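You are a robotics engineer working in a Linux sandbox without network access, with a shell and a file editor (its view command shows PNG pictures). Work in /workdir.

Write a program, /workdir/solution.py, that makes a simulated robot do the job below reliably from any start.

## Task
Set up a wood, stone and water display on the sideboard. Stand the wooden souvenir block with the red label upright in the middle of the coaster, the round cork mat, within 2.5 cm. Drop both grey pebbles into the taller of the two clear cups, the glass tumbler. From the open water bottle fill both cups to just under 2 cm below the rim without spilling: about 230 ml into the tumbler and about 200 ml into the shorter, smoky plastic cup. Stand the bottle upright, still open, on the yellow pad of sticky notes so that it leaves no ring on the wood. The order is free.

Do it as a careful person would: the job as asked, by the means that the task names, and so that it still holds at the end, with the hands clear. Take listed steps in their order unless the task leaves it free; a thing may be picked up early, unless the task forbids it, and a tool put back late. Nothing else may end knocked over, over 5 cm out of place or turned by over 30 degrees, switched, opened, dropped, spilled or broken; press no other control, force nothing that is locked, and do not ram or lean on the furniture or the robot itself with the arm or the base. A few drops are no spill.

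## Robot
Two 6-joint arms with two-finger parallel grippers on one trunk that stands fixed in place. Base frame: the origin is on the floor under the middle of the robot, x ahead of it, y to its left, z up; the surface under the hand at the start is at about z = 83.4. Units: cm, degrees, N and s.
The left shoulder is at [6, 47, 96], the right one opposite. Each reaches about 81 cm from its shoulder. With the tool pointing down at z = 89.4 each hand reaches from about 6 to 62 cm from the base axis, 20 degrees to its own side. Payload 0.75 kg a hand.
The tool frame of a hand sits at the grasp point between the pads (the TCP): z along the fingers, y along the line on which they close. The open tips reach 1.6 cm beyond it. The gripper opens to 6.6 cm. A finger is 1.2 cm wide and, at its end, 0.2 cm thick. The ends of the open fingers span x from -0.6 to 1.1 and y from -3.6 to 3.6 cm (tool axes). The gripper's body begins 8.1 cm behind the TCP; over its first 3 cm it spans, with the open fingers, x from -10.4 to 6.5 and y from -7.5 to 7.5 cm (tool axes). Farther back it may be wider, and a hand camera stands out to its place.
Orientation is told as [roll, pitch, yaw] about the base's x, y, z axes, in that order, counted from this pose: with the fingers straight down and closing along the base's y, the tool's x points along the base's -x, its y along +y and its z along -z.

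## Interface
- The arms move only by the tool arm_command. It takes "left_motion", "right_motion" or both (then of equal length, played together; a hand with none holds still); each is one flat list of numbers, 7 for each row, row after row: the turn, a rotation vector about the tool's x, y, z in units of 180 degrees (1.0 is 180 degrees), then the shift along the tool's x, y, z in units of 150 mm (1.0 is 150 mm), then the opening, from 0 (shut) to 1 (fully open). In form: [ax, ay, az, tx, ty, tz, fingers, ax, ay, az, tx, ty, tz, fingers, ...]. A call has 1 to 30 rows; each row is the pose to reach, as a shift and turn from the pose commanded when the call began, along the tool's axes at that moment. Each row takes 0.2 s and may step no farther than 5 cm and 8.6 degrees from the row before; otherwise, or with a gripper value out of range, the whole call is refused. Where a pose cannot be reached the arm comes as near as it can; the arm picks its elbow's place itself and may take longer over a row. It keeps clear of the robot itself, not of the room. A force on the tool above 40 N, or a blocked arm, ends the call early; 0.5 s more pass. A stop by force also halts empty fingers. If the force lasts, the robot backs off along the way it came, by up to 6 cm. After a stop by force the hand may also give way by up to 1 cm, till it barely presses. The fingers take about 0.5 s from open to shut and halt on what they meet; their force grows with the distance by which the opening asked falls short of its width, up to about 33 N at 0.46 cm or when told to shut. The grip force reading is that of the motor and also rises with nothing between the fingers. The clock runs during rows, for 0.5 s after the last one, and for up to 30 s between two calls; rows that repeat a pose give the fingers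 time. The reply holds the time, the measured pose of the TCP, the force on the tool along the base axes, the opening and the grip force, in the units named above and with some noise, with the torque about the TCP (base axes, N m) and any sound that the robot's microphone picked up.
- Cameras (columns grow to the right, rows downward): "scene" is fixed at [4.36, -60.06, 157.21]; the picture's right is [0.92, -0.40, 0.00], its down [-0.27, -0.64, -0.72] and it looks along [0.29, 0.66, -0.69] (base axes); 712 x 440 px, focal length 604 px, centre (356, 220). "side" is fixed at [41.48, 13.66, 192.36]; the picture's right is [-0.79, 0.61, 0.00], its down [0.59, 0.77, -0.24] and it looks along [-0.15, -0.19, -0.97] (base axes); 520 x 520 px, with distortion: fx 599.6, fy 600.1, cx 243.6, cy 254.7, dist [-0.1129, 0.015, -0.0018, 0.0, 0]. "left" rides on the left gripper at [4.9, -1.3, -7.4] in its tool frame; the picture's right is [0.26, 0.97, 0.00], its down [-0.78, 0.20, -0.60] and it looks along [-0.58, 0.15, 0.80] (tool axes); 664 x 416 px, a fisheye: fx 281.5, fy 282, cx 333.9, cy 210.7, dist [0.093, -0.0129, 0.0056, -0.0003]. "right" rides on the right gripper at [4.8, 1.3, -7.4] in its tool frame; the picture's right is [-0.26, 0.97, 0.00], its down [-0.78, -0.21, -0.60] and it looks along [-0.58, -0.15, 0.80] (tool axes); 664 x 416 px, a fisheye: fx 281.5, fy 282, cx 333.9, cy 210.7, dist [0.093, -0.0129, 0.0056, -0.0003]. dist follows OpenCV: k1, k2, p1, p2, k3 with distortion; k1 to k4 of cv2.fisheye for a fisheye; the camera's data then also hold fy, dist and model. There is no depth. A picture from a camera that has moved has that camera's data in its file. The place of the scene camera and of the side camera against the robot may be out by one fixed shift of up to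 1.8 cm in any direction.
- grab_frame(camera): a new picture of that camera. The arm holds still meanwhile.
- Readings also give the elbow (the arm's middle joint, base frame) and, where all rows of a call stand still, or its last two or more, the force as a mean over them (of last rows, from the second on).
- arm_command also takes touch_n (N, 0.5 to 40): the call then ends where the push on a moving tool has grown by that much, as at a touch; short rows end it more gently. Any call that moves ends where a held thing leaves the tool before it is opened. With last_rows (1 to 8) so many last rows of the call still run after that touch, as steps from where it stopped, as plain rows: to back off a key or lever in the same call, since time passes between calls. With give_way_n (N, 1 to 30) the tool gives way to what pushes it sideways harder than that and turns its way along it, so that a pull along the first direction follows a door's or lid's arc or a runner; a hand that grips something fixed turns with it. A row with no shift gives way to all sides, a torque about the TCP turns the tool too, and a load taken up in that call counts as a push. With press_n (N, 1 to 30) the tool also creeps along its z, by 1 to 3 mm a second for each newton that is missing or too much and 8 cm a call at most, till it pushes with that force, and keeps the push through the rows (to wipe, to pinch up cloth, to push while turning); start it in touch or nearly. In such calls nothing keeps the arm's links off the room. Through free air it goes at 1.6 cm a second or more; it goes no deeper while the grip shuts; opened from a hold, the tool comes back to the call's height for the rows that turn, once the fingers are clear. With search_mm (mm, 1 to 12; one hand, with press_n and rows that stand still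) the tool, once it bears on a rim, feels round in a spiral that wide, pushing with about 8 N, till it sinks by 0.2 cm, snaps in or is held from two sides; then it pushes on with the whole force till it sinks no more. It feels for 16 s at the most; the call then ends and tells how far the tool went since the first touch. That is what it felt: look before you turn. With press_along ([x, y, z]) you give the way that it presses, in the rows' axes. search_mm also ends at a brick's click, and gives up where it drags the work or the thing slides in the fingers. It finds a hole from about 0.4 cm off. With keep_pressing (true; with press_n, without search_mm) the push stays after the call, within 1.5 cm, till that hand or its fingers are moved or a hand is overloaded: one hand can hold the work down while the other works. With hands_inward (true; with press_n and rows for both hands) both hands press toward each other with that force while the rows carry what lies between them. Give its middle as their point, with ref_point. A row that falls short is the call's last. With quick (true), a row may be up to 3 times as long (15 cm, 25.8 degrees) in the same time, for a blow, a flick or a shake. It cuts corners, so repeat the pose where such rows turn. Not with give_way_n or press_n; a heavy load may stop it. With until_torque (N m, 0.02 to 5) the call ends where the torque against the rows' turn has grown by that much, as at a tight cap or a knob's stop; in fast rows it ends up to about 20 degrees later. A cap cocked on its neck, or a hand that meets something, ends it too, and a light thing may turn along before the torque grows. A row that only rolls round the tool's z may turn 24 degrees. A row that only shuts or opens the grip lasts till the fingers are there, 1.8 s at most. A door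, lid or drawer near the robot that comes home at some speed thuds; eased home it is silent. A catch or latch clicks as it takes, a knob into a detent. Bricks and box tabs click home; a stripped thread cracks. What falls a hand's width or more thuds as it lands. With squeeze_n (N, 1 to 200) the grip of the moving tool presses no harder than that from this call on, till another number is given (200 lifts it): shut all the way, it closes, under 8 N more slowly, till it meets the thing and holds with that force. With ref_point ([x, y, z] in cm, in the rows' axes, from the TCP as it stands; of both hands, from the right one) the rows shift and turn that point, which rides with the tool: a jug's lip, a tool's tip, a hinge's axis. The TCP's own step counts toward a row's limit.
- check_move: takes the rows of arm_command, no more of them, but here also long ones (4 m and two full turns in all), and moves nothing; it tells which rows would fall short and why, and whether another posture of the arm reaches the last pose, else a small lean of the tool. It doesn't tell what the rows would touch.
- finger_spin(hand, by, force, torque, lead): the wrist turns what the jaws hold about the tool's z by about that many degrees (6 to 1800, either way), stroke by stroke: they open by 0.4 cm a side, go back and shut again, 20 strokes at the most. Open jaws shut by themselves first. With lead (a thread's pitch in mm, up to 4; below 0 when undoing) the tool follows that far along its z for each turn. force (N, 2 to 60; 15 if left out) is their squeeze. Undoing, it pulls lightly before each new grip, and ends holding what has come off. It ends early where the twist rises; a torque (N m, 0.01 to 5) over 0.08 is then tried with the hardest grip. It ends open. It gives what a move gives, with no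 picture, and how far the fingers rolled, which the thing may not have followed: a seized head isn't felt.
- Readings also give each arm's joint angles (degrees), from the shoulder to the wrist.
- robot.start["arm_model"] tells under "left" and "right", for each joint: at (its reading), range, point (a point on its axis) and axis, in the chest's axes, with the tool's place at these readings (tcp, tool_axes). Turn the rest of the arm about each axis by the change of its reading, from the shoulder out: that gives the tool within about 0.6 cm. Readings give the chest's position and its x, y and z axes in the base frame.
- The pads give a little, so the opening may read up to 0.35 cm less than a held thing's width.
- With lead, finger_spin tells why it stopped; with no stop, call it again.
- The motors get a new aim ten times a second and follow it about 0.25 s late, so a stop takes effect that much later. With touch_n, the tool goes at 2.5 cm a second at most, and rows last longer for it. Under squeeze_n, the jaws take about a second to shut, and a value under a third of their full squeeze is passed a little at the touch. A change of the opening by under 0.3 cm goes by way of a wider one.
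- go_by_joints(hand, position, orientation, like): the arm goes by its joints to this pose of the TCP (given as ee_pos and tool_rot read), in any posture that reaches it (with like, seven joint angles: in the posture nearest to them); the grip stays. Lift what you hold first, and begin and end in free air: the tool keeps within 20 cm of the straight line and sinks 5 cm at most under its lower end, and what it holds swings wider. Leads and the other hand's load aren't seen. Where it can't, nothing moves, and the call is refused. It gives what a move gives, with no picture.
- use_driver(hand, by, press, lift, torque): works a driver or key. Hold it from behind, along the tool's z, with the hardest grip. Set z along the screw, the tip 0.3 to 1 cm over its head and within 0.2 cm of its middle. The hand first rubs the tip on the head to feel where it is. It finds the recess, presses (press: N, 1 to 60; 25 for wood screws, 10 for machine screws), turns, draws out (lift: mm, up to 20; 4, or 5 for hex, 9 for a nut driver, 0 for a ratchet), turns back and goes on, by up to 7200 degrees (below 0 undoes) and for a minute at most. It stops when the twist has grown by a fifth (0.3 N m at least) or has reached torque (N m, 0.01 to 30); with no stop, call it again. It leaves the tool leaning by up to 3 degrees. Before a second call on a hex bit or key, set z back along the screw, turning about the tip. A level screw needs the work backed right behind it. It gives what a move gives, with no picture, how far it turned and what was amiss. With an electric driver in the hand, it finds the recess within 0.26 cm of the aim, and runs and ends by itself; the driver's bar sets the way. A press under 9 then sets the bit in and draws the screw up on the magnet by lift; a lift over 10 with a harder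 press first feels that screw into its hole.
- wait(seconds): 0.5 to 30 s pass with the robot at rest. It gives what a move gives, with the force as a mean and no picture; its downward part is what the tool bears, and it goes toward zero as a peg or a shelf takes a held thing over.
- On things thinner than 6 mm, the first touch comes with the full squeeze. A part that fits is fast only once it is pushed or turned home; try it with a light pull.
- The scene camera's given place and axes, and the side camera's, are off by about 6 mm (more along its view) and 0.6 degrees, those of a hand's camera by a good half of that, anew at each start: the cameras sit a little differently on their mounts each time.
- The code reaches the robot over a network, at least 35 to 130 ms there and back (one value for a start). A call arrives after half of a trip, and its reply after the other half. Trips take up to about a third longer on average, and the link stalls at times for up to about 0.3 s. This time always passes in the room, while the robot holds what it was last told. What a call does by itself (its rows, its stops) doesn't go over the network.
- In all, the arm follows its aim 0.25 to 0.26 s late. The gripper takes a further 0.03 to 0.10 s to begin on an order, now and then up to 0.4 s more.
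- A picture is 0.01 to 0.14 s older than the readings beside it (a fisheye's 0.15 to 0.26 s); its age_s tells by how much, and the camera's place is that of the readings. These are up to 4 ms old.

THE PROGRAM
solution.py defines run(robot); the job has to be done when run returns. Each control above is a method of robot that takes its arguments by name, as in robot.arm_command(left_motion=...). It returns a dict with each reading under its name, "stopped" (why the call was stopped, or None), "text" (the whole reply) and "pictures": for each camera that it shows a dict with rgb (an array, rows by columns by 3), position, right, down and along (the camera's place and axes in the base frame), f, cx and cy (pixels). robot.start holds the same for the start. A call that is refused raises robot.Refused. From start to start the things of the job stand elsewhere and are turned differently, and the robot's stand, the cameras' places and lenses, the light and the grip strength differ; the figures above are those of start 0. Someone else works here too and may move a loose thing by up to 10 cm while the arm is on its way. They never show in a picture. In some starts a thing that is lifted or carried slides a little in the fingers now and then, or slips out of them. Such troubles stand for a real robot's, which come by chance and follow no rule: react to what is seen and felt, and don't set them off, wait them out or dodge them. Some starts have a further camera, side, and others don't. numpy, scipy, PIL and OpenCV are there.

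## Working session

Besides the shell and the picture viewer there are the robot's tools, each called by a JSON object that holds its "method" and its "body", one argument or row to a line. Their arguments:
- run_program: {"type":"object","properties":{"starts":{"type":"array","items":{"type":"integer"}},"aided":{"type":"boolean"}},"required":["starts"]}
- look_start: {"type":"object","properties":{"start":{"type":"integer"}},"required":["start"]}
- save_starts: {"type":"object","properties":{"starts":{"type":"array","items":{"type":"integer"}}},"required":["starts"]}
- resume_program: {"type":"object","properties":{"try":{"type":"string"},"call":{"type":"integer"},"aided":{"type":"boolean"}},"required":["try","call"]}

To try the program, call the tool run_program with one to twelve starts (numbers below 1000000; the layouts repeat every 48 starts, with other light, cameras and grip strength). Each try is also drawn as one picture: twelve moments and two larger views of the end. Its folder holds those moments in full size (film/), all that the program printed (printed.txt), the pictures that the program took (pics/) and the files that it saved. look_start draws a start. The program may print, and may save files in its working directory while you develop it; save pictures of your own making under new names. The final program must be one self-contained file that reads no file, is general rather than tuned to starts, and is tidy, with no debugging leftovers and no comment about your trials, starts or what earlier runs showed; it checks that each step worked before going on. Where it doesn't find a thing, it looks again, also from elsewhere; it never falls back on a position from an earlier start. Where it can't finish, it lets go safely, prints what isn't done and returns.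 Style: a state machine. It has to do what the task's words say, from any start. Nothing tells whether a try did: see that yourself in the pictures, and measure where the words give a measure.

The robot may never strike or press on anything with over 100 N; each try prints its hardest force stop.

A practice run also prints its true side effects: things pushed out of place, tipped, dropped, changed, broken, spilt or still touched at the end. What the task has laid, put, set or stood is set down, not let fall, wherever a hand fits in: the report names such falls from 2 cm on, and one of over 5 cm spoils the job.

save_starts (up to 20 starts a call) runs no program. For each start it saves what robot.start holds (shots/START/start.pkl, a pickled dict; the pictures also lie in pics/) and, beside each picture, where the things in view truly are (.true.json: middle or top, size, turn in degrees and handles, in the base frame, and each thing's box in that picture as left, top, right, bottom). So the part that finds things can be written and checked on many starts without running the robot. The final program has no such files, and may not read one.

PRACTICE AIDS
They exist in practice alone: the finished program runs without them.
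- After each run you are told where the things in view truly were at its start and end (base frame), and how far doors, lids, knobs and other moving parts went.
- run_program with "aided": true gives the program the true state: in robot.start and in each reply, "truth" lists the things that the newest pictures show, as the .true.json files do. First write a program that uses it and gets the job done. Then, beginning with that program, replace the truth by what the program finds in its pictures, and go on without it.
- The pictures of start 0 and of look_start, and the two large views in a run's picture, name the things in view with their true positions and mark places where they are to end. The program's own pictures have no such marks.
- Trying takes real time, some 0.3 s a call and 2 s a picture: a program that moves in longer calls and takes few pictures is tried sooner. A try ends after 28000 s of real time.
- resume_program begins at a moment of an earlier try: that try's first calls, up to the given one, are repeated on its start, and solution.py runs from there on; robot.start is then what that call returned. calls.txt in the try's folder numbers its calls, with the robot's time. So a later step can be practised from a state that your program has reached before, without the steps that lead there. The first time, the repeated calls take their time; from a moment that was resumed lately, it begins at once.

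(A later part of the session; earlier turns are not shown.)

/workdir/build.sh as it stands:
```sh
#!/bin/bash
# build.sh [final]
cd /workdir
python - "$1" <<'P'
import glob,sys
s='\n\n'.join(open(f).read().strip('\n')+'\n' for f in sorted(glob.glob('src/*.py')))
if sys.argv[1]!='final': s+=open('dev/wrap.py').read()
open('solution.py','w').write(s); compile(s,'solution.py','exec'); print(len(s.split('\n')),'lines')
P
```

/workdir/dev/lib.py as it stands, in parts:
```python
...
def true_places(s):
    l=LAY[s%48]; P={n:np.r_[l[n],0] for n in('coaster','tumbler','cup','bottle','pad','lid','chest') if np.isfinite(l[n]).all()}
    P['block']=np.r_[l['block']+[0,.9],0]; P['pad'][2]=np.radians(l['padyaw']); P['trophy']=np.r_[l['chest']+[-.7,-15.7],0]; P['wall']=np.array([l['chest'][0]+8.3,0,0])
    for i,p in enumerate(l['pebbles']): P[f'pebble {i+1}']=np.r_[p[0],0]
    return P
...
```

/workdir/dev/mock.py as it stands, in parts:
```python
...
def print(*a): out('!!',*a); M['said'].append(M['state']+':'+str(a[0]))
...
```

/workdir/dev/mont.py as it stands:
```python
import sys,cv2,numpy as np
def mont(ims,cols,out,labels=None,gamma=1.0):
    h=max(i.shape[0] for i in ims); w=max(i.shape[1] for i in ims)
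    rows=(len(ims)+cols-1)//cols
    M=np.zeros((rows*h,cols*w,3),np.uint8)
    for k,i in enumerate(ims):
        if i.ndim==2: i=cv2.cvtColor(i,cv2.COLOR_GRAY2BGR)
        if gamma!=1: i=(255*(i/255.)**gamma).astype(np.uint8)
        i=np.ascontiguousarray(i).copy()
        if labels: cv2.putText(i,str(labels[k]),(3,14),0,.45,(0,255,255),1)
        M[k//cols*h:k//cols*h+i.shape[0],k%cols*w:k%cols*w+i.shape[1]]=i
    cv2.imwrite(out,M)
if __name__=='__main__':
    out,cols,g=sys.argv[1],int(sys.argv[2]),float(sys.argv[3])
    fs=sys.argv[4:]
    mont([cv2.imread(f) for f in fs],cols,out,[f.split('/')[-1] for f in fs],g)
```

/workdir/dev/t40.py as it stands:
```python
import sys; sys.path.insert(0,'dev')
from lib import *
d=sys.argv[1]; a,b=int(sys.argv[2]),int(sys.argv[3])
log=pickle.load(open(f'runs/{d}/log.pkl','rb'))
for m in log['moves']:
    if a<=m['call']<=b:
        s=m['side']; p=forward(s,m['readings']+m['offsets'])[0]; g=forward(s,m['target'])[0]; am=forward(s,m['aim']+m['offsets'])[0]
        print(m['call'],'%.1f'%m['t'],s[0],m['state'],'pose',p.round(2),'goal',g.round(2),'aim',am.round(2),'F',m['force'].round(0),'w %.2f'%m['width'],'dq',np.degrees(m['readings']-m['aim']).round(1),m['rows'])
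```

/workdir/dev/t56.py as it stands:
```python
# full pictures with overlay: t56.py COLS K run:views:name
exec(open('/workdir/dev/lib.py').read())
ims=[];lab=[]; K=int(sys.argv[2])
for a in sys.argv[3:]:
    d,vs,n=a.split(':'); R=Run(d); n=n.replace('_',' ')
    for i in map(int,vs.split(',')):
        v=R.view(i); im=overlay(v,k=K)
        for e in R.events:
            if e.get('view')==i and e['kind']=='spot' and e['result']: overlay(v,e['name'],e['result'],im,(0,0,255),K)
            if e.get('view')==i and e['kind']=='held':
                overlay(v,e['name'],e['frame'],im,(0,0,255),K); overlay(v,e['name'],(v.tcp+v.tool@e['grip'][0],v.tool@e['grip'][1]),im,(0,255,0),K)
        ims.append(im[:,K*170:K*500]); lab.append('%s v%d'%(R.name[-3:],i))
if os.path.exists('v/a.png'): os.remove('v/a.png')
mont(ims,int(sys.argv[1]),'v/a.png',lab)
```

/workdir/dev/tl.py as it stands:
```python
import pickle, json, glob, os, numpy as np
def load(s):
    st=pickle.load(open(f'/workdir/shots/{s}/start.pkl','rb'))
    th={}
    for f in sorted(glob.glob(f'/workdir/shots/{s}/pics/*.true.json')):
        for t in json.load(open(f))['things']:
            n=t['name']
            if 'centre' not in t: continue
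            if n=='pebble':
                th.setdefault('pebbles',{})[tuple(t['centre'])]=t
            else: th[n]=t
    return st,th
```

```bash
cd /workdir; ./build.sh; timeout 575 python dev/mock.py 0-47 3 q move 2>&1 | tail -12 | cut -c1-330
```

```text
2136 lines
 3/3 ok   t338 cpu 15 pics45 pitch 9 tilt45 gap(-0.1, 'chest', 'pick_block', 'right') cost(22, 'grasp the pebble') 2 (moved coaster) | place_block:coaster is not where it was.
12/3 ok   t340 cpu 15 pics45 pitch19 tilt45 gap(-0.7, 'tumbler', 'pick_pebble', 'right') cost(14, 'watch the cup') 2 (moved tumbler) | drop_pebble:tumbler is not where it was.
34/3 FAIL t319 cpu 14 pics42 pitch10 tilt45 gap(1.5, 'chest', 'pick_block', 'right') cost(108, 'grasp the block') 6 (moved coaster) | place_block:coaster is not where it was. | pick_block:no room to grasp block.
failed 1 of 48
```

```bash
cd /workdir; timeout 200 python dev/mock.py 34 3 v move 2>&1 | head -30 | cut -c1-200; python - <<'EOF'
exec(open('/workdir/dev/lib.py').read())
print({k:v.round(1) for k,v in true_places(34).items()})
EOF
```

```text
    0 == survey None
   29 == pick_block block
      choice grasp the block cost 5.5 23 q [ 38.  16.  91.  46.  51. -75.]
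   42 == place_block block
      choice watch the coaster cost 1.1 [-15.  52.  26.] q [ 88. -24. 142. -44.  58.  96.]
!! Trouble: the coaster is not where it was.
   49 == recover block
      choice look for the coaster cost 0.6 [-15.  60.  30.] q [ 85. -27. 132. -31.  67.  80.]
      choice look for the coaster cost 1.4 [-82.5  70.   30. ] q [ 21. -23. 122.  18.  72. -66.]
   60 == place_block block
   60 == put_back block
   76 == pick_block block
      choice grasp the block cost 108.1 15 q [ 50.  36.  44.  10.  88. 140.]
!! Trouble: no room to grasp the block.
   76 == recover block
   76 == pick_block block
      choice grasp the block cost 108.1 15 q [ 50.  36.  44.  10.  88. 140.]
!! Trouble: no room to grasp the block.
   76 == recover block
   76 == pick_block block
      choice grasp the block cost 108.1 15 q [ 50.  36.  44.  10.  88. 140.]
!! Trouble: no room to grasp the block.
   76 == recover block
   76 == pick_pebble pebble 1
      choice grasp the pebble cost 4.7 [22.5 42.   0. ] q [ 59.  -8. 148.  87. -26. -61.]
  104 == drop_pebble pebble 1
      choice reach into the tumbler cost 1.5 [-15.  70.   0.] q [ 69.  12.  89. 160. -77. -92.]
  116 == check_pebble pebble 1
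  117 == pick_pebble pebble 2
      choice grasp the pebble cost 3.2 [37.5 90.   0. ] q [45. 31. 71. -0. 79.  7.]
{'coaster': array([31. , 21.7,  0. ]), 'tumbler': array([29.7, -9.9,  0. ]), 'cup': array([50.5, -9.3,  0. ]), 'bottle': array([ 43.8, -27.9,   0. ]), 'pad': array([ 54.5, -34.4,   0.1]), 'lid': array([ 47. , -39.7,   0. ]), 'chest': array([50.7, 20.1,  0. ]), 'block': array([39.9,  4. ,  0. ]), 'trophy': array([50. ,  4.4,  0. ]), 'wall': array([59.,  0.,  0.]), 'pebble 1': array([ 36.5, -21.3,   0. ]), 'pebble 2': array([ 41.1, -12. ,   0. ])}
```

{"method": "run_program", "body": {
  "starts": [140,142,143,144,145,146,148,149],
  "aided": true
}}

```text
start 140: the program ran to its end; ended at 433 s after 358 calls; force stops 0; side effects: none; picture: runs/020_start140/film.png
truly, at the start (base frame, cm): wooden souvenir block middle [43.4, -4.7, 89.7], turned -90.0 degrees; coaster top [35.4, 19.6, 84.0], turned -89.0 degrees; pebble middle [35.2, -28.9, 84.1], turned -26.0 degrees; tumbler middle [35.3, -19.9, 88.0], turned -176.0 degrees; pebble middle [42.4, -20.2, 84.1], turned -148.0 degrees; water bottle middle [39.6, -36.7, 94.1], turned 127.0 degrees; clear pen cup middle [54.2, -19.9, 87.2], turned 155.0 degrees; sticky notes middle [53.5, -33.2, 83.9], turned -22.0 degrees; model ship middle [50.3, 57.9, 103.6], turned -90.0 degrees; right light bar button middle [57.2, -59.3, 95.6], slid to -0.0 (shut 0.0, open 0.3); lid middle [48.6, -46.0, 84.1], turned -90.0 degrees; forest picture block middle [44.5, 49.7, 87.4], turned -90.0 degrees; coaster middle [35.4, 19.6, 83.7], turned -89.0 degrees
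truly, at the end (base frame, cm): wooden souvenir block middle [35.2, 18.9, 90.3], turned -105.0 degrees; coaster top [35.4, 19.6, 84.0], turned -89.0 degrees; pebble middle [35.3, -21.3, 85.6], turned -79.0 degrees; tumbler middle [35.3, -19.9, 88.0], turned -176.0 degrees; pebble middle [33.6, -18.7, 85.3], turned 126.0 degrees; water bottle middle [53.2, -33.4, 95.1], turned 135.0 degrees; clear pen cup middle [54.2, -19.9, 87.2], turned 155.0 degrees; sticky notes middle [53.5, -33.2, 83.9], turned -22.0 degrees; model ship middle [50.3, 57.9, 103.6], turned -90.0 degrees; forest picture block middle [44.5, 49.7, 87.4], turned -90.0 degrees; lid middle [48.6, -46.0, 84.1], turned -90.0 degrees; right light bar button middle [57.2, -59.3, 95.6], slid to -0.0 (shut 0.0, open 0.3); coaster middle [35.4, 19.6, 83.7], turned -89.0 degrees
truly, parts that move: right light bar button slides from 0 (shut) to 3 (open) mm: -0 at the start, -0 to -0 on the way, -0 at the end; keepsake chest lid turns from 0 (shut) to 92 (open) degrees: -0 at the start, -0 to -0 on the way, -0 at the end; keepsake chest drawer slides from 0 (shut) to 90 (open) mm: 0 at the start, 0 to 0 on the way, 0 at the end; sideboard drawer slides from 0 (shut) to 195 (open) mm: 0 at the start, 0 to 0 on the way, 0 at the end
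Trouble: the right arm stopped: stopped in row 2 (right hand): the held thing left the tool; the commanded pose is now the measured one.

start 142: the program ran to its end; ended at 402 s after 316 calls; force stops 0; side effects: none; picture: runs/020_start142/film.png
truly, at the start (base frame, cm): wooden souvenir block middle [37.3, 4.3, 89.7], turned -90.0 degrees; coaster top [30.5, 21.7, 84.0], turned -25.0 degrees; pebble middle [34.5, -22.2, 84.1], turned -116.0 degrees; tumbler middle [32.4, -13.3, 88.0], turned -66.0 degrees; pebble middle [42.5, -24.7, 84.1], turned -48.0 degrees; water bottle middle [37.8, -34.9, 94.1], turned 61.0 degrees; clear pen cup middle [51.6, -6.0, 87.2], turned 106.0 degrees; sticky notes middle [51.2, -18.0, 83.9], turned 26.0 degrees; model ship middle [45.2, 63.0, 103.6], turned -90.0 degrees; forest picture block middle [39.5, 54.7, 87.4], turned -90.0 degrees; keepsake chest lid middle [50.4, 22.1, 95.4], turned to -0.0 degrees (shut 0.0, open 92.0); camera middle [48.5, 17.7, 101.1], turned -90.0 degrees; lid middle [47.0, -37.7, 84.1], turned -90.0 degrees; coaster middle [30.5, 21.7, 83.7], turned -25.0 degrees; keepsake chest middle [50.7, 22.1, 89.0], turned -90.0 degrees; brass trophy middle [50.0, 6.4, 93.1], turned -90.0 degrees
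truly, at the end (base frame, cm): wooden souvenir block middle [30.3, 20.9, 90.3], turned -105.0 degrees; coaster top [30.5, 21.8, 84.0], turned -26.0 degrees; pebble middle [30.3, -13.3, 85.6], turned -165.0 degrees; tumbler middle [32.4, -13.3, 88.0], turned -66.0 degrees; pebble middle [33.1, -13.7, 85.3], turned -14.0 degrees; water bottle middle [49.6, -17.9, 95.1], turned 1.0 degrees; clear pen cup middle [51.6, -6.0, 87.2], turned 106.0 degrees; sticky notes middle [51.2, -18.0, 83.9], turned 25.0 degrees; model ship middle [45.2, 63.0, 103.6], turned -90.0 degrees; forest picture block middle [39.5, 54.7, 87.4], turned -90.0 degrees; right light bar button middle [52.2, -54.3, 95.6], slid to -0.0 (shut 0.0, open 0.3); lid middle [47.0, -37.7, 84.1], turned -90.0 degrees; camera middle [48.5, 17.7, 101.1], turned -90.0 degrees; coaster middle [30.5, 21.8, 83.7], turned -26.0 degrees; keepsake chest lid middle [50.4, 22.1, 95.4], turned to -0.0 degrees (shut 0.0, open 92.0); keepsake chest middle [50.7, 22.1, 89.0], turned -90.0 degrees
truly, parts that move: keepsake chest lid turns from 0 (shut) to 92 (open) degrees: -0 at the start, -0 to -0 on the way, -0 at the end; right light bar button slides from 0 (shut) to 3 (open) mm: -0 at the start, -0 to -0 on the way, -0 at the end; keepsake chest drawer slides from 0 (shut) to 90 (open) mm: 0 at the start, 0 to 0 on the way, 0 at the end; sideboard drawer slides from 0 (shut) to 195 (open) mm: 0 at the start, 0 to 0 on the way, 0 at the end

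start 143: the program ran to its end; ended at 462 s after 343 calls; force stops 0; side effects: none; picture: runs/020_start143/film.png
truly, at the start (base frame, cm): wooden souvenir block middle [46.0, -2.3, 89.7], turned -90.0 degrees; coaster top [35.6, 17.8, 84.0], turned -18.0 degrees; pebble middle [34.8, -27.8, 84.1], turned 107.0 degrees; tumbler middle [35.5, -17.2, 88.0], turned -152.0 degrees; pebble middle [47.7, -22.4, 84.1], turned 71.0 degrees; water bottle middle [44.2, -41.8, 94.1], turned 6.0 degrees; clear pen cup middle [56.7, -14.0, 87.2], turned 85.0 degrees; sticky notes middle [57.0, -24.9, 83.9], turned 114.0 degrees; model ship middle [50.3, 57.9, 103.6], turned -90.0 degrees; right light bar button middle [57.2, -59.3, 95.6], slid to -0.0 (shut 0.0, open 0.3); forest picture block middle [44.5, 49.7, 87.4], turned -90.0 degrees; lid middle [52.0, -40.0, 84.1], turned -90.0 degrees; keepsake chest lid middle [55.4, 19.8, 95.4], turned to -0.0 degrees (shut 0.0, open 92.0); camera middle [53.5, 15.4, 101.1], turned -90.0 degrees; coaster middle [35.6, 17.8, 83.7], turned -18.0 degrees
truly, at the end (base frame, cm): wooden souvenir block middle [35.5, 16.7, 90.3], turned -103.0 degrees; coaster top [35.7, 17.8, 84.0], turned -18.0 degrees; pebble middle [35.7, -15.0, 85.2], turned -170.0 degrees; tumbler middle [35.5, -17.2, 88.0], turned -152.0 degrees; pebble middle [35.5, -17.5, 85.3], turned 90.0 degrees; water bottle middle [56.9, -24.9, 95.1], turned 9.0 degrees; clear pen cup middle [56.7, -14.0, 87.2], turned 85.0 degrees; sticky notes middle [57.0, -24.9, 83.9], turned 114.0 degrees; model ship middle [50.3, 57.9, 103.6], turned -90.0 degrees; forest picture block middle [44.5, 49.7, 87.4], turned -90.0 degrees; right light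 bar button middle [57.2, -59.3, 95.6], slid to -0.0 (shut 0.0, open 0.3); lid middle [52.0, -40.0, 84.1], turned -90.0 degrees; coaster middle [35.7, 17.8, 83.7], turned -18.0 degrees; camera middle [53.5, 15.4, 101.1], turned -90.0 degrees; keepsake chest lid middle [55.4, 19.8, 95.4], turned to -0.0 degrees (shut 0.0, open 92.0)
truly, parts that move: right light bar button slides from 0 (shut) to 3 (open) mm: -0 at the start, -0 to -0 on the way, -0 at the end; keepsake chest lid turns from 0 (shut) to 92 (open) degrees: -0 at the start, -0 to -0 on the way, -0 at the end; sideboard drawer slides from 0 (shut) to 195 (open) mm: 0 at the start, 0 to 0 on the way, 0 at the end; keepsake chest drawer slides from 0 (shut) to 90 (open) mm: 0 at the start, 0 to 0 on the way, 0 at the end
Trouble: the block slipped out of the fingers.

start 144: the program ran to its end; ended at 485 s after 385 calls; force stops 0; side effects: none; picture: runs/020_start144/film.png
truly, at the start (base frame, cm): wooden souvenir block middle [28.3, 3.5, 89.7], turned -90.0 degrees; coaster top [32.8, 19.7, 84.0], turned 27.0 degrees; pebble middle [36.8, -9.6, 84.1], turned 67.0 degrees; tumbler middle [29.6, -10.9, 88.0], turned 173.0 degrees; pebble middle [38.4, -14.3, 84.1], turned -53.0 degrees; water bottle middle [33.6, -28.8, 94.1], turned -57.0 degrees; clear pen cup middle [46.4, -8.8, 87.2], turned 2.0 degrees; sticky notes middle [47.6, -19.3, 83.9], turned 152.0 degrees; camera middle [48.5, 18.2, 101.1], turned -90.0 degrees; brass trophy middle [50.0, 6.9, 93.1], turned -90.0 degrees; coaster middle [32.8, 19.7, 83.7], turned 27.0 degrees; keepsake chest lid middle [50.4, 22.6, 95.4], turned to -0.0 degrees (shut 0.0, open 92.0); keepsake chest middle [50.7,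 22.6, 89.0], turned -90.0 degrees; keepsake chest drawer middle [48.6, 22.6, 85.7], slid to 0.0 (shut 0.0, open 9.0); lid middle [47.0, -37.2, 84.1], turned -90.0 degrees; sideboard drawer middle [39.1, 10.8, 73.6], slid to 0.0 (shut 0.0, open 19.5)
truly, at the end (base frame, cm): wooden souvenir block middle [33.0, 18.6, 90.3], turned -90.0 degrees; coaster top [32.9, 19.6, 84.0], turned 28.0 degrees; pebble middle [29.7, -12.8, 85.2], turned 50.0 degrees; tumbler middle [29.6, -10.9, 88.0], turned 173.0 degrees; pebble middle [29.1, -10.5, 85.3], turned -34.0 degrees; water bottle middle [47.5, -19.4, 95.1], turned -56.0 degrees; clear pen cup middle [46.4, -8.8, 87.2], turned 2.0 degrees; sticky notes middle [47.6, -19.3, 83.9], turned 152.0 degrees; model ship middle [45.2, 63.0, 103.6], turned -90.0 degrees; forest picture block middle [39.5, 54.7, 87.4], turned -90.0 degrees; right light bar button middle [52.2, -54.3, 95.6], slid to -0.0 (shut 0.0, open 0.3); camera middle [48.5, 18.2, 101.1], turned -90.0 degrees; lid middle [47.0, -37.2, 84.1], turned -90.0 degrees; keepsake chest lid middle [50.4, 22.6, 95.4], turned to -0.0 degrees (shut 0.0, open 92.0); coaster middle [32.9, 19.6, 83.7], turned 28.0 degrees; keepsake chest middle [50.7, 22.6, 89.0], turned -90.0 degrees
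truly, parts that move: keepsake chest lid turns from 0 (shut) to 92 (open) degrees: -0 at the start, -0 to -0 on the way, -0 at the end; keepsake chest drawer slides from 0 (shut) to 90 (open) mm: 0 at the start, 0 to 0 on the way, 0 at the end; sideboard drawer slides from 0 (shut) to 195 (open) mm: 0 at the start, 0 to 0 on the way, 0 at the end; right light bar button slides from 0 (shut) to 3 (open) mm: -0 at the start, -0 to -0 on the way, -0 at the end
Trouble: the block is not where it was.
Trouble: the block is not where it was.
Trouble: the block is not where it was.
Trouble: the coaster is not where it was.

start 145: the program ran to its end; ended at 435 s after 340 calls; force stops 0; side effects: none; picture: runs/020_start145/film.png
truly, at the start (base frame, cm): wooden souvenir block middle [39.3, 2.9, 89.7], turned -90.0 degrees; coaster top [35.3, 36.4, 84.0], turned 91.0 degrees; pebble middle [35.3, -8.5, 84.1], turned -128.0 degrees; tumbler middle [29.7, -0.8, 88.0], turned 5.0 degrees; pebble middle [27.2, -12.1, 84.1], turned 69.0 degrees; water bottle middle [43.6, -18.6, 94.1], turned 90.0 degrees; clear pen cup middle [49.4, 4.0, 87.2], turned -73.0 degrees; sticky notes middle [54.9, -17.8, 83.9], turned -84.0 degrees; camera middle [48.5, 27.5, 101.1], turned -90.0 degrees; brass trophy middle [50.0, 16.1, 93.1], turned -90.0 degrees; lid middle [47.0, -28.0, 84.1], turned -90.0 degrees; keepsake chest lid middle [50.4, 31.9, 95.4], turned to -0.0 degrees (shut 0.0, open 92.0); coaster middle [35.3, 36.4, 83.7], turned 91.0 degrees; keepsake chest middle [50.7, 31.9, 89.0], turned -90.0 degrees; keepsake chest drawer middle [48.6, 31.9, 85.7], slid to 0.0 (shut 0.0, open 9.0); sideboard drawer middle [39.1, 15.8, 73.6], slid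 to 0.0 (shut 0.0, open 19.5)
truly, at the end (base frame, cm): wooden souvenir block middle [34.8, 34.7, 90.3], turned -90.0 degrees; coaster top [35.4, 36.5, 84.0], turned 91.0 degrees; pebble middle [29.8, -0.1, 85.3], turned -42.0 degrees; tumbler middle [29.6, -0.8, 88.0], turned 3.0 degrees; pebble middle [29.2, -1.7, 85.7], turned 144.0 degrees; water bottle middle [54.2, -17.8, 95.1], turned 87.0 degrees; clear pen cup middle [49.4, 4.0, 87.2], turned -73.0 degrees; sticky notes middle [54.9, -17.8, 83.9], turned -84.0 degrees; right light bar button middle [52.2, -49.3, 95.6], slid to -0.0 (shut 0.0, open 0.3); camera middle [48.5, 27.5, 101.1], turned -90.0 degrees; model ship middle [45.3, 68.0, 103.6], turned -90.0 degrees; coaster middle [35.4, 36.5, 83.7], turned 91.0 degrees; keepsake chest lid middle [50.4, 31.9, 95.4], turned to -0.0 degrees (shut 0.0, open 92.0); forest picture block middle [39.5, 59.7, 87.4], turned -90.0 degrees; keepsake chest middle [50.7, 31.9, 89.0], turned -90.0 degrees; keepsake chest drawer middle [48.6, 31.9, 85.7], slid to 0.0 (shut 0.0, open 9.0)
truly, parts that move: keepsake chest lid turns from 0 (shut) to 92 (open) degrees: -0 at the start, -0 to -0 on the way, -0 at the end; keepsake chest drawer slides from 0 (shut) to 90 (open) mm: 0 at the start, 0 to 0 on the way, 0 at the end; sideboard drawer slides from 0 (shut) to 195 (open) mm: 0 at the start, 0 to 0 on the way, 0 at the end; right light bar button slides from 0 (shut) to 3 (open) mm: -0 at the start, -0 to -0 on the way, -0 at the end

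start 146: the program ran to its end; ended at 471 s after 381 calls; force stops 0; side effects: none; picture: runs/020_start146/film.png
truly, at the start (base frame, cm): wooden souvenir block middle [37.5, -4.0, 89.7], turned -90.0 degrees; coaster top [31.8, 14.3, 84.0], turned 135.0 degrees; pebble middle [33.6, -25.3, 84.1], turned 179.0 degrees; tumbler middle [30.2, -15.6, 88.0], turned 93.0 degrees; pebble middle [50.9, -22.8, 84.1], turned 171.0 degrees; water bottle middle [41.0, -31.5, 94.1], turned 73.0 degrees; clear pen cup middle [47.6, -10.4, 87.2], turned -127.0 degrees; sticky notes middle [52.5, -34.8, 83.9], turned -63.0 degrees; model ship middle [45.3, 68.0, 103.6], turned -90.0 degrees; right light bar button middle [52.2, -49.3, 95.6], slid to -0.0 (shut 0.0, open 0.3); forest picture block middle [39.5, 59.7, 87.4], turned -90.0 degrees; lid middle [47.0, -43.4, 84.1], turned -90.0 degrees; keepsake chest lid middle [50.4, 16.4, 95.4], turned to -0.0 degrees (shut 0.0, open 92.0); camera middle [48.5, 12.0, 101.1], turned -90.0 degrees; brass trophy middle [50.0, 0.7, 93.1], turned -90.0 degrees
truly, at the end (base frame, cm): wooden souvenir block middle [32.1, 13.1, 90.3], turned -90.0 degrees; coaster top [31.8, 14.4, 84.0], turned 135.0 degrees; pebble middle [30.2, -15.5, 85.3], turned -73.0 degrees; tumbler middle [30.2, -15.6, 88.0], turned 93.0 degrees; pebble middle [27.8, -16.2, 85.5], turned 16.0 degrees; water bottle middle [52.2, -34.8, 95.1], turned 74.0 degrees; clear pen cup middle [47.6, -10.4, 87.2], turned -127.0 degrees; sticky notes middle [52.5, -34.8, 83.9], turned -63.0 degrees; right light bar button middle [52.2, -49.3, 95.6], slid to -0.0 (shut 0.0, open 0.3); model ship middle [45.3, 68.0, 103.6], turned -90.0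 degrees; forest picture block middle [39.5, 59.7, 87.4], turned -90.0 degrees; lid middle [47.0, -43.4, 84.1], turned -90.0 degrees; keepsake chest lid middle [50.4, 16.4, 95.4], turned to -0.0 degrees (shut 0.0, open 92.0); camera middle [48.5, 12.0, 101.1], turned -90.0 degrees
truly, parts that move: right light bar button slides from 0 (shut) to 3 (open) mm: -0 at the start, -0 to -0 on the way, -0 at the end; keepsake chest lid turns from 0 (shut) to 92 (open) degrees: -0 at the start, -0 to -0 on the way, -0 at the end; keepsake chest drawer slides from 0 (shut) to 90 (open) mm: 0 at the start, 0 to 0 on the way, 0 at the end; sideboard drawer slides from 0 (shut) to 195 (open) mm: 0 at the start, 0 to 0 on the way, 0 at the end
Trouble: the right arm stopped: stopped in row 8 (right hand): the held thing left the tool; the commanded pose is now the measured one.
Trouble: the pebble 2 is not where it was.

start 148: the program ran to its end; ended at 392 s after 321 calls; force stops 0; side effects: none; picture: runs/020_start148/film.png
truly, at the start (base frame, cm): wooden souvenir block middle [37.5, -5.5, 89.7], turned -90.0 degrees; coaster top [35.1, 9.2, 84.0], turned -124.0 degrees; pebble middle [45.3, -36.2, 84.1], turned -6.0 degrees; tumbler middle [36.6, -20.4, 88.0], turned 30.0 degrees; pebble middle [31.0, -32.3, 84.1], turned 98.0 degrees; water bottle middle [42.2, -43.8, 94.1], turned 169.0 degrees; clear pen cup middle [54.2, -25.1, 87.2], turned 163.0 degrees; sticky notes middle [53.9, -44.0, 83.9], turned 123.0 degrees; model ship middle [45.3, 58.0, 103.6], turned -90.0 degrees; forest picture block middle [39.5, 49.7, 87.4], turned -90.0 degrees; lid middle [47.0, -52.2, 84.1], turned -90.0 degrees
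truly, at the end (base frame, cm): wooden souvenir block middle [35.0, 8.5, 90.3], turned -105.0 degrees; coaster top [35.1, 9.3, 84.0], turned -124.0 degrees; pebble middle [36.4, -21.7, 85.7], turned -50.0 degrees; tumbler middle [36.7, -20.4, 88.0], turned 28.0 degrees; pebble middle [37.2, -20.1, 85.3], turned 107.0 degrees; water bottle middle [53.8, -43.7, 95.1], turned 170.0 degrees; clear pen cup middle [54.2, -25.1, 87.2], turned 163.0 degrees; sticky notes middle [53.9, -44.0, 83.9], turned 123.0 degrees; model ship middle [45.3, 58.0, 103.6], turned -90.0 degrees; right light bar button middle [52.2, -59.3, 95.6], slid to -0.0 (shut 0.0, open 0.3); lid middle [47.0, -52.2, 84.1], turned -90.0 degrees
truly, parts that move: right light bar button slides from 0 (shut) to 3 (open) mm: -0 at the start, -0 to -0 on the way, -0 at the end; keepsake chest lid turns from 0 (shut) to 92 (open) degrees: -0 at the start, -0 to -0 on the way, -0 at the end; keepsake chest drawer slides from 0 (shut) to 90 (open) mm: 0 at the start, 0 to 0 on the way, 0 at the end; sideboard drawer slides from 0 (shut) to 195 (open) mm: 0 at the start, 0 to 0 on the way, 0 at the end

start 149: the program ran to its end; ended at 408 s after 329 calls; force stops 0; side effects: none; picture: runs/020_start149/film.png
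truly, at the start (base frame, cm): wooden souvenir block middle [41.3, 13.1, 89.7], turned -90.0 degrees; coaster top [36.8, 28.5, 84.0], turned -77.0 degrees; pebble middle [34.2, -10.1, 84.1], turned -154.0 degrees; tumbler middle [39.0, -2.4, 88.0], turned -90.0 degrees; pebble middle [40.4, -17.1, 84.1], turned -147.0 degrees; water bottle middle [38.4, -24.2, 94.1], turned 115.0 degrees; clear pen cup middle [49.4, -2.9, 87.2], turned 27.0 degrees; sticky notes middle [52.8, -20.1, 83.9], turned -63.0 degrees; camera middle [53.5, 25.0, 101.1], turned -90.0 degrees; brass trophy middle [55.0, 13.7, 93.1], turned -90.0 degrees; coaster middle [36.8, 28.5, 83.7], turned -77.0 degrees; lid middle [52.0, -30.4, 84.1], turned -90.0 degrees; keepsake chest lid middle [55.4, 29.4, 95.4], turned to -0.0 degrees (shut 0.0, open 92.0); sideboard drawer middle [44.1, 15.8, 73.6], slid to 0.0 (shut 0.0, open 19.5); keepsake chest drawer middle [53.6, 29.4, 85.7], slid to 0.0 (shut 0.0, open 9.0); keepsake chest middle [55.7, 29.4, 89.0], turned -90.0 degrees
truly, at the end (base frame, cm): wooden souvenir block middle [36.6, 27.7, 90.3], turned -89.0 degrees; coaster top [36.9, 28.5, 84.0], turned -77.0 degrees; pebble middle [39.5, -3.7, 85.2], turned -117.0 degrees; tumbler middle [39.0, -2.4, 88.0], turned -90.0 degrees; pebble middle [38.9, -1.0, 85.3], turned 149.0 degrees; water bottle middle [53.1, -20.1, 95.1], turned 115.0 degrees; clear pen cup middle [49.4, -2.9, 87.2], turned 27.0 degrees; sticky notes middle [52.8, -20.1, 83.9], turned -63.0 degrees; right light bar button middle [57.2, -49.3, 95.6], slid to -0.0 (shut 0.0, open 0.3); model ship middle [50.2, 68.0, 103.6], turned -90.0 degrees; coaster middle [36.9, 28.5, 83.7], turned -77.0 degrees; forest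 picture block middle [44.5, 59.7, 87.4], turned -90.0 degrees; camera middle [53.5, 25.0, 101.1], turned -90.0 degrees; keepsake chest lid middle [55.4, 29.4, 95.4], turned to -0.0 degrees (shut 0.0, open 92.0); lid middle [52.0, -30.4, 84.1], turned -90.0 degrees
truly, parts that move: keepsake chest lid turns from 0 (shut) to 92 (open) degrees: -0 at the start, -0 to -0 on the way, -0 at the end; sideboard drawer slides from 0 (shut) to 195 (open) mm: 0 at the start, 0 to 0 on the way, 0 at the end; keepsake chest drawer slides from 0 (shut) to 90 (open) mm: 0 at the start, 0 to 0 on the way, 0 at the end; right light bar button slides from 0 (shut) to 3 (open) mm: -0 at the start, -0 to -0 on the way, -0 at the end
```

```bash
cd /workdir; cp -r src v/src_run020; for s in 140 142 143 144 145 146 148 149; do echo "$s: $(grep 'level v' runs/020_start$s/dev.txt | grep calm | sed 's/.*peak \([0-9.]*\) (\([0-9.]*\)) est \([0-9.]*\).*/\1(\2)\/\3/' | tr '\n' ' ')"; done; echo; sed -n 2,48p runs/020_start144/dev.txt | grep -v "choice look" | cut -c1-210
```

```text
140: 6.35(0.44)/6.34 7.20(0.42)/7.23 4.55(0.76)/4.53 5.65(0.80)/5.68 
142: 5.95(0.50)/6.08 7.40(0.37)/7.38 4.70(0.73)/4.68 5.75(0.76)/5.73 
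143: 6.50(0.41)/6.52 7.40(0.38)/7.43 4.80(0.71)/4.78 5.90(0.81)/5.86 
144: 6.35(0.49)/6.38 7.40(0.41)/7.43 4.45(0.71)/4.51 5.85(0.74)/5.84 
145: 6.60(0.52)/6.46 7.15(0.49)/7.27 4.45(0.64)/4.49 5.80(0.64)/5.80 
146: 6.55(0.44)/6.54 7.45(0.34)/7.50 4.60(0.59)/4.61 5.80(0.70)/5.76 
148: 6.15(0.55)/6.21 7.40(0.56)/7.41 4.65(0.79)/4.65 5.65(0.81)/5.66 
149: 6.70(0.57)/6.57 7.25(0.47)/7.31 4.80(0.64)/4.75 5.70(0.60)/5.68 

 33  32.5     wall 0.59@[ 59.2 -25. ] coaster 0.84[0.1 0.2] block 0.53[0.5 0.4] trophy 0.58[0.2 0.3] chest 0.68[0.4 0.2] bottle 0.76[0.8 0.3] tumbler 0.59[0.6 0.2] cup 0.64[0.9 0.4] p
 33  32.5    ad 0.85[0.8 0.3] lid 0.78[1.1 0.1] pebble 1 0.65[0.7 0.2] pebble 2 0.56[0.5 0.1] lamp 0.55@[ 50.2 -51.8]
 33  32.5    offsets [array([-0.1, -0.1, -0.1, -1.5, -0.3,  1.3]), array([ 0.1, -0.2, -0.4,  1.6, -3. ,  3.1])]
 33  32.5 == pick_block block
 33  32.5    choice grasp the block cost 2.5 2 q [ 49.   5. 119.  39.  34. -67.]
 36  66.7    spot block v12 left range 18 scores [0.33 0.55 0.49 0.4  0.48] err [ 0.53  0.45 -0.01] yaw 1 tilt 0.7
 40  70.5    spot block v13 left range 15 scores [0.43 0.41 0.46 0.37 0.4 ] err [ 5.75 -5.61  0.1 ] yaw 12 tilt 1.8
 40  70.5 !! Trouble: the block is not where it was.
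 40  70.5 == recover block
 48  81.9    spot block v14 left range 33 scores [0.55 0.58 0.53 0.44 0.55] err [ 0.52  0.3  -0.27] yaw 1 tilt 0.6
 48  81.9    spot block v15 right range 34 scores [0.54 0.53 0.49 0.55 0.46] err [ 1.06  0.69 -0.46] yaw 1 tilt 0.4
 48  81.9    refind block [14, 15]  0.66[28.9  4.7  0. ] 0.66[28.8  4.7  0. ] 0.66[28.8  4.7  0. ]; -> [28.88  4.75  0.02] truth [28.3  4.4 83.4]
 48  81.9 == pick_block block
 48  81.9    choice grasp the block cost 2.2 2 q [ 48.   5. 118.  40.  36. -70.]
 52  91.5    spot block v16 left range 18 scores [0.5  0.54 0.47 0.41 0.41] err [ 0.55  0.59 -0.02] yaw 1 tilt 0.7
 56  95.3    spot block v17 left range 15 scores [0.42 0.42 0.46 0.46 0.41] err [ 5.81 -6.74 -0.  ] yaw 11 tilt 1.3
 56  95.3 !! Trouble: the block is not where it was.
 56  95.3 == recover block
 64 107.0    spot block v18 left range 33 scores [0.56 0.56 0.55 0.44 0.61] err [ 0.51  0.32 -0.29] yaw 1 tilt 0.5
 64 107.0    spot block v19 right range 34 scores [0.55 0.5  0.51 0.56 0.47] err [ 0.98  0.64 -0.37] yaw 1 tilt 0.4
 64 107.0    refind block [18, 19]  0.67[28.9  4.8  0. ] 0.67[28.9  4.8  0. ] 0.66[28.9  4.9  0. ]; -> [28.85  4.79  0.01] truth [28.3  4.4 83.4]
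 64 107.0 == pick_block block
 64 107.0    choice grasp the block cost 2.2 2 q [ 48.   5. 118.  40.  36. -70.]
 68 116.8    spot block v20 left range 19 scores [0.54 0.51 0.46 0.44 0.45] err [ 0.55  0.46 -0.04] yaw 1 tilt 0.6
 72 120.7    spot block v21 left range 15 scores [0.41 0.46 0.4  0.37 0.37] err [ 5.82 -5.82 -0.06] yaw 12 tilt 1.9
 72 120.7 !! Trouble: the block is not where it was.
 72 120.7 == recover block
 80 132.5    spot block v22 left range 33 scores [0.56 0.56 0.56 0.44 0.61] err [ 0.53  0.32 -0.27] yaw 1 tilt 0.5
 80 132.5    spot block v23 right range 34 scores [0.54 0.54 0.52 0.57 0.47] err [ 1.02  0.67 -0.39] yaw 1 tilt 0.3
 80 132.5    refind block [22, 23]  0.67[28.9  4.8  0. ] 0.67[28.9  4.9  0. ] 0.67[28.9  4.9  0. ]; -> [28.9   4.81  0.02] truth [28.3  4.4 83.4]
 80 132.5 == pick_block block
 80 132.5    choice grasp the block cost 2.2 2 q [ 48.   5. 118.  40.  36. -70.]
 84 142.3    spot block v24 left range 18 scores [0.51 0.47 0.45 0.46 0.41] err [ 0.53  0.44 -0.07] yaw 1 tilt 0.7
 88 146.2    spot block v25 left range 15 scores [0.38 0.43 0.35 0.18 0.4 ] err [ 0.53  0.44 -0.02] yaw 1 tilt 0.7
 91 150.9    grasp left err [-0.01 -0.22  0.15] 0.4deg F [-2.  6.  3.] w 4.95
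 93 153.6 == place_block block
 95 157.9    choice watch the coaster cost 1.5 [97.5 45.  26. ] q [ 52.  32.  78.  46.  45. -72.]
 98 164.7    spot coaster v26 right range 27 scores [0. 0. 0. 0. 0.] NONE
 98 164.7 !! Trouble: the coaster is not where it was.
 98 164.7 == recover block
```

```bash
cd /workdir; sed -n 5,36p runs/020_start143/dev.txt | grep -v "choice look" | cut -c1-190; echo; sed -n 2,4p runs/020_start142/dev.txt | cut -c1-200; grep "spot bottle\|held v\|spot pad\|refind bottle" runs/020_start142/dev.txt | cut -c1-190
```

```text
 33  33.5 == pick_block block
 33  33.5    choice grasp the block cost 5.2 24 q [23. 22. 94. 70. 58. 76.]
 36  65.8    spot block v12 right range 27 scores [0.57 0.47 0.57 0.59 0.59] err [-0.17  0.21 -0.24] yaw -0 tilt 0.3
 40  70.1    spot block v13 right range 24 scores [0.46 0.44 0.45 0.52 0.54] err [-0.14  0.21 -0.17] yaw -0 tilt 0.6
 43  75.4    grasp right err [ 0.1   0.07 -0.08] 0.4deg F [-13.  -8.   1.] w 0.92
 45  78.5 !! Trouble: the block slipped out of the fingers.
 45  78.5 == recover block
 46  80.0    release right err [ 0.09  0.13 -0.06] 0.3deg F [ 4.  2. -6.] w 6.61
 50  86.1    TRUTH MOVED wooden souvenir block [46.0, -2.3, 89.7] -> [45.9, -3.1, 89.7] tilt 0
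 54  95.6    spot block v14 left range 34 scores [0.47 0.62 0.61 0.62 0.62] err [-0.09 -0.29 -0.41] yaw 1 tilt 1.0
 54  95.6    spot block v15 right range 32 scores [0.61 0.61 0.61 0.55 0.44] err [ 0.02  0.54 -0.05] yaw 3 tilt 0.3
 54  95.6    refind block [14, 15]  0.64[45.8 -1.9  0. ] 0.64[45.8 -1.9  0. ] 0.59[45.8 -2.6  0. ]; -> [45.76 -1.9   0.04] truth [45.87 -2.2  83.4 ]
 54  95.6 == pick_block block
 54  95.6    choice grasp the block cost 5.2 23 q [ 28.  22.  82.  46.  62. -82.]
 58 105.2    spot block v16 right range 26 scores [0.56 0.56 0.47 0.55 0.5 ] err [0.02 0.42 0.04] yaw 2 tilt 0.3
 62 109.6    spot block v17 right range 22 scores [0.47 0.4  0.4  0.48 0.35] err [0.06 0.35 0.13] yaw 2 tilt 1.0
 66 115.9    grasp right err [0.12 0.19 0.07] 0.3deg F [-10.  -7.   2.] w 0.93
 69 120.1 == place_block block
 72 127.5    choice watch the coaster cost 1.0 [-22.5  52.   26. ] q [ 74. -21. 139. -43.  45.  79.]
 75 131.4    spot coaster v18 left range 26 scores [0.7  0.7  0.7  0.7  0.56] err [-0.42 -0.39  0.25] yaw 0 tilt 0.5
 75 131.4    held v18 [0.09 0.08 0.08 0.12 0.13] change [0. 0. 0.] [0. 0. 0.] tilt 0.3 w 0.93 true tilt 2 centre err [0.04 0.34 0.31]
 87 143.1    touch_down right err [ 0.11  0.03 -0.37] 0.3deg F [ -9. -12.  -2.] w 0.93 above [0.11 0.03 0.1 ]
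 88 144.6    release right err [-0.05 -0.09 -0.51] 0.6deg F [-13. -22.  -3.] w 6.59
 89 146.9 == check_stand block
 92 149.6    TRUTH MOVED wooden souvenir block [35.7, 16.7, 93.6] -> [35.5, 16.7, 90.3] tilt 0
 95 155.3    spot block v19 left range 34 scores [0.58 0.56 0.53 0.46 0.4 ] err [ 0.46 -0.22 -0.23] yaw -13 tilt 0.1
 95 155.3    spot block v20 left range 34 scores [0.48 0.59 0.54 0.57 0.58] err [-0.33  0.2  -0.22] yaw -13 tilt 0.6
 95 155.3    refind block [19, 20]  0.57[35.8 17.4 -0.2] 0.57[35.7 17.4 -0.2]; 0.62[35.7 17.6 -0.2] 0.62[35.7 17.7 -0.2]; -> [35.7  17.6  -0.18] truth [35.7  17.58 84.  ]

 33  32.5     wall 0.64@[ 58.2 -25. ] coaster 0.86[-0.3  0.2] block 0.71[-0.2  0.4] trophy 0.54[-0.6  0.2] chest 0.66[-0.4  0.4] bottle 0.71[0.2 0.4] tumbler 0.62[0.1 0.2] cup 0.57[-0
 33  32.5    .1  0.6] pad 0.85[-0.3  0.4] lid 0.62[0.  0.5] pebble 1 0.76[-0.1  0.4] pebble 2 0.59[-0.1  0.3] lamp 0.54@[ 51.8 -52.2]
 33  32.5    offsets [array([-0.2,  0. ,  0.2, -0.3,  0.4, -0.4]), array([ 0.6,  0.1,  0.1,  0.2, -1.8, -1.6])]
 52  90.1    held v14 [0.12 0.12 0.07 0.15 0.07] change [0. 0. 0.] [0. 0. 0.] tilt 0.3 w 0.95 true tilt 1 centre err [-0.15  0.37  0.13]
140 205.3    spot bottle v27 right range 22 scores [0.62 0.62 0.59 0.57 0.34] err [ 0.36  0.41 -0.22] yaw -0 tilt 0.2
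143 208.3    spot bottle v28 right range 19 scores [0.52 0.64 0.64 0.61 0.54] err [ 0.4   0.4  -0.21] yaw -0 tilt 0.0
150 215.0    spot bottle v29 right range 16 scores [0.48 0.37 0.54 0.6  0.54] err [ 0.54  0.42 -0.2 ] yaw -0 tilt 0.2
161 228.6    held v30 [0.47 0.46 0.47 0.35 0.55] change [ 0.36 -0.04  0.32] [ 0.3 -1.4 -0. ] tilt 0.6 w 5.87 true tilt 1 centre err [0.68 0.42 0.02]
168 243.5    held v32 [0.59 0.6  0.59 0.55 0.53] change [0.01 0.03 0.01] [ 0.1 -0.2 -0. ] tilt 44.8 w 5.88 true tilt 45 centre err [ 0.41  0.41 -0.01]
230 295.6    held v46 [0.43 0.57 0.57 0.45 0.48] change [-0.03  0.01 -0.02] [ 0.1  0.2 -0. ] tilt 46.3 w 5.86 true tilt 47 centre err [0.47 0.35 0.08]
237 308.8    held v48 [0.61 0.56 0.48 0.52 0.61] change [ 0.    0.04 -0.  ] [ 0.1 -0.1 -0. ] tilt 44.9 w 5.86 true tilt 45 centre err [ 0.36  0.59 -0.02]
289 363.4    spot pad v61 left range 40 scores [0.76 0.76 0.76 0.76 0.76] err [-0.06  0.1  -0.04] yaw 26 tilt 0.1
291 364.7    held v62 [0.55 0.55 0.55 0.5  0.43] change [-0.06 -0.03 -0.  ] [-0.1  0.2 -0. ] tilt 0.4 w 5.84 true tilt 0 centre err [ 0.32  0.44 -0.04]
314 392.0    spot bottle v63 right range 37 scores [0.58 0.6  0.67 0.67 0.67] err [ 0.02  0.45 -0.24] yaw 0 tilt 0.3
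314 392.0    spot bottle v64 right range 38 scores [0.67 0.68 0.68 0.67 0.48] err [-0.05  0.21 -0.27] yaw 0 tilt 0.4
314 392.0    refind bottle [63, 64]  0.64[ 49.9 -17.5   0. ] 0.24[ 53.5 -11.9   0. ]; 0.62[ 49.6 -17.5   0. ]; -> [ 49.9  -17.48   0.  ] truth [ 49.6 -17.9  84.4]
314 392.0    spot pad v63 right range 37 scores [0.5  0.51 0.51 0.5  0.35] err [-0.27  0.57  0.2 ] yaw 26 tilt 0.3
```

```bash
cd /workdir; grep -A14 "== place_bottle" runs/020_start142/dev.txt | cut -c1-170 | grep -v "spot\|held"; python dev/t40.py 020_start142 290 306 | cut -c1-200; sed -n 48,62p runs/020_start144/dev.txt | cut -c1-170;  rm -f v/a.png; sed -i 's/ims.append(im\[:,K\*170:K\*500\])/ims.append(im if os.environ.get("W") else im[:,K*170:K*500])/' dev/t56.py; W=1 python dev/t56.py 2 1 '020_start144:12,13,25,26:block'
```

```text
285 356.0 == place_bottle bottle
285 356.0    choice stand the bottle on the pad cost 0.1 -0.35 q [ 53.  31.  94. -81.  64. 119.]
286 360.5    choice watch the pad cost 2.8 [-60.  45.  40.] q [ 53.   7. 103.  12.  26. -16.]
305 376.8    touch_down right err [ 0.2  -0.02  0.05] 1.1deg F [-1. -2.  5.] w 5.84 above [ 0.2  -0.02  0.03]
306 378.5    release right err [ 0.17 -0.04 -0.  ] 0.9deg F [-3. -4. -0.] w 6.60
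308 382.7 == check_stand bottle
308 382.7    choice look for the bottle cost 0.4 [-7.5 70.  30. ] q [ 49.  16.  58. -17.  94.  54.]
311 387.3    TRUTH MOVED water bottle [50.5, -18.4, 98.8] -> [49.6, -17.9, 95.1] tilt 0
311 387.3    choice look for the bottle cost 0.7 [60. 70. 30.] q [ 22.   7.  71.  12.  86. -37.]
314 392.0    refind bottle [63, 64]  0.64[ 49.9 -17.5   0. ] 0.24[ 53.5 -11.9   0. ]; 0.62[ 49.6 -17.5   0. ]; -> [ 49.9  -17.48   0.  ] truth [ 49.6 -17.9  84.4]
290 364.7 r place_bottle pose [ 50.82 -17.88  97.9 ] goal [ 50.88 -17.58  97.7 ] aim [ 50.83 -17.73  97.82] F [-3. -5.  2.] w 5.84 dq [-0.2 -0.4  0.1  0.5 -0.2 -0.2] 1
292 366.3 r place_bottle pose [ 50.96 -17.77  97.26] goal [ 51.17 -17.52  97.  ] aim [ 51.12 -17.67  97.12] F [ -8. -10.   2.] w 5.84 dq [ 0.1 -0.4  0.2  0.6  0.1 -0.2] 2
293 367.1 r place_bottle pose [ 51.09 -17.6   96.83] goal [ 51.17 -17.52  97.  ] aim [ 51.29 -17.47  96.91] F [-10. -13.   1.] w 5.84 dq [ 0.1 -0.3  0.3  0.7  0.   0. ] 1
294 367.9 r place_bottle pose [ 51.17 -17.52  96.64] goal [ 51.17 -17.52  96.6 ] aim [ 51.32 -17.45  96.56] F [-10. -11.   1.] w 5.84 dq [ 0.1 -0.3  0.   0.8  0.1 -0.2] 1
295 368.7 r place_bottle pose [ 51.22 -17.42  96.51] goal [ 51.17 -17.52  96.35] aim [ 51.32 -17.45  96.29] F [-3. -2.  4.] w 5.84 dq [ 0.1 -0.4 -0.1  0.7 -0.  -0.3] 1
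296 369.5 r place_bottle pose [ 51.26 -17.34  96.36] goal [ 51.17 -17.52  96.1 ] aim [ 51.3  -17.48  96.  ] F [-0.  2.  4.] w 5.84 dq [ 0.1 -0.4 -0.3  0.7 -0.2 -0.2] 1
297 370.4 r place_bottle pose [ 51.25 -17.39  95.81] goal [ 51.17 -17.52  95.85] aim [ 51.27 -17.53  95.67] F [-1. -3.  3.] w 5.84 dq [ 0.  -0.1 -0.4  0.8 -0.1 -0.2] 1
298 371.1 r place_bottle pose [ 51.28 -17.39  95.68] goal [ 51.17 -17.52  95.45] aim [ 51.25 -17.57  95.28] F [0. 2. 4.] w 5.84 dq [ 0.  -0.3 -0.6  0.7 -0.  -0.4] 1
299 372.0 r place_bottle pose [ 51.26 -17.44  95.27] goal [ 51.17 -17.52  95.2 ] aim [ 51.21 -17.61  94.96] F [0. 2. 5.] w 5.84 dq [ 0.  -0.1 -0.6  0.6  0.  -0.3] 1
300 372.8 r place_bottle pose [ 51.2  -17.54  94.95] goal [ 51.17 -17.52  94.8 ] aim [ 51.18 -17.63  94.54] F [-0.  2.  5.] w 5.84 dq [ 0.  -0.3 -0.5  0.6  0.1 -0.2] 1
301 373.6 r place_bottle pose [ 51.19 -17.56  94.51] goal [ 51.17 -17.52  94.4 ] aim [ 51.17 -17.63  94.09] F [1. 1. 5.] w 5.84 dq [ 0.  -0.3 -0.6  0.6  0.3 -0.2] 1
302 374.4 r place_bottle pose [ 51.21 -17.53  94.25] goal [ 51.17 -17.52  94.  ] aim [ 51.16 -17.62  93.66] F [0. 2. 7.] w 5.84 dq [ 0.  -0.4 -0.6  0.6  0.3 -0.3] 1
303 375.2 r place_bottle pose [ 51.21 -17.45  94.23] goal [ 51.17 -17.52  93.6 ] aim [ 51.15 -17.62  93.19] F [2. 2. 9.] w 5.84 dq [ 0.1 -0.8 -0.5 -0.   0.5 -0.4] 1
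304 376.0 r place_bottle pose [ 51.29 -17.49  94.17] goal [ 51.17 -17.52  93.35] aim [ 51.13 -17.64  92.75] F [-1.  0. 11.] w 5.84 dq [ 0.1 -1.1 -0.5 -0.4  0.5 -0.5] 1
305 376.8 r place_bottle pose [ 51.37 -17.54  94.23] goal [ 51.17 -17.52  94.18] aim [ 51.14 -17.64  93.58] F [-1. -2.  5.] w 5.84 dq [-0.  -0.2 -0.3 -1.   0.4  0.8] 1
306 378.5 r place_bottle pose [ 51.34 -17.56  94.18] goal [ 51.17 -17.52  94.18] aim [ 51.14 -17.64  93.58] F [-3. -4. -0.] w 6.60 dq [-0.  -0.2 -0.3 -0.8  0.4  0.5] 2
100 169.7    choice look for the coaster cost 1.3 [105.  50.  30.] q [ 48.  33.  67.  38.  61. -70.]
103 171.7    choice look for the coaster cost 1.6 [37.5 60.  30. ] q [ 82.  38.  49. -22.  72.  48.]
106 177.7    spot coaster v27 right range 31 scores [0.78 0.77 0.77 0.77 0.77] err [0.66 0.13 0.11] yaw -0 tilt 0.3
106 177.7    spot coaster v28 right range 31 scores [0.8  0.8  0.75 0.75 0.75] err [ 0.14 -0.13  0.35] yaw 0 tilt 0.8
106 177.7    refind coaster [27, 28]  0.84[33.4 19.9  0. ] 0.44[32.3 21.1  0. ] 0.41[32.3 18.7  0. ]; -> [33.35 19.9   0.  ] truth [32.8 19.7 83.4]
106 177.7 == place_block block
108 182.6    choice watch the coaster cost 1.8 [22.5 36.  26. ] q [ 92.  48.  59. -57.  64.  92.]
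111 185.2    spot coaster v29 right range 26 scores [0.7  0.71 0.76 0.76 0.7 ] err [-0.32 -0.03  0.21] yaw 0 tilt 1.3
111 185.2    held v29 [0.04 0.03 0.07 0.09 0.04] change [0. 0. 0.] [0. 0. 0.] tilt 0.5 w 4.95 true tilt 1 centre err [0.59 0.48 0.  ]
123 195.4    touch_down left err [ 0.14 -0.21  0.04] 1.3deg F [ 0. -3.  5.] w 4.95 above [ 0.14 -0.21 -0.07]
124 197.4    release left err [ 0.14 -0.21  0.04] 1.2deg F [1. 1. 0.] w 6.60
125 199.8 == check_stand block
125 199.8    choice look for the block cost 0.2 [-90.  70.  30.] q [ 18. -15. 106.  19.  83. -73.]
128 203.2    TRUTH MOVED wooden souvenir block [32.8, 19.0, 93.9] -> [33.0, 18.6, 90.3] tilt 0
128 203.2    choice look for the block cost 1.0 [52.5 60.  30. ] q [ 76.  29.  56. -12.  67.  25.]
```

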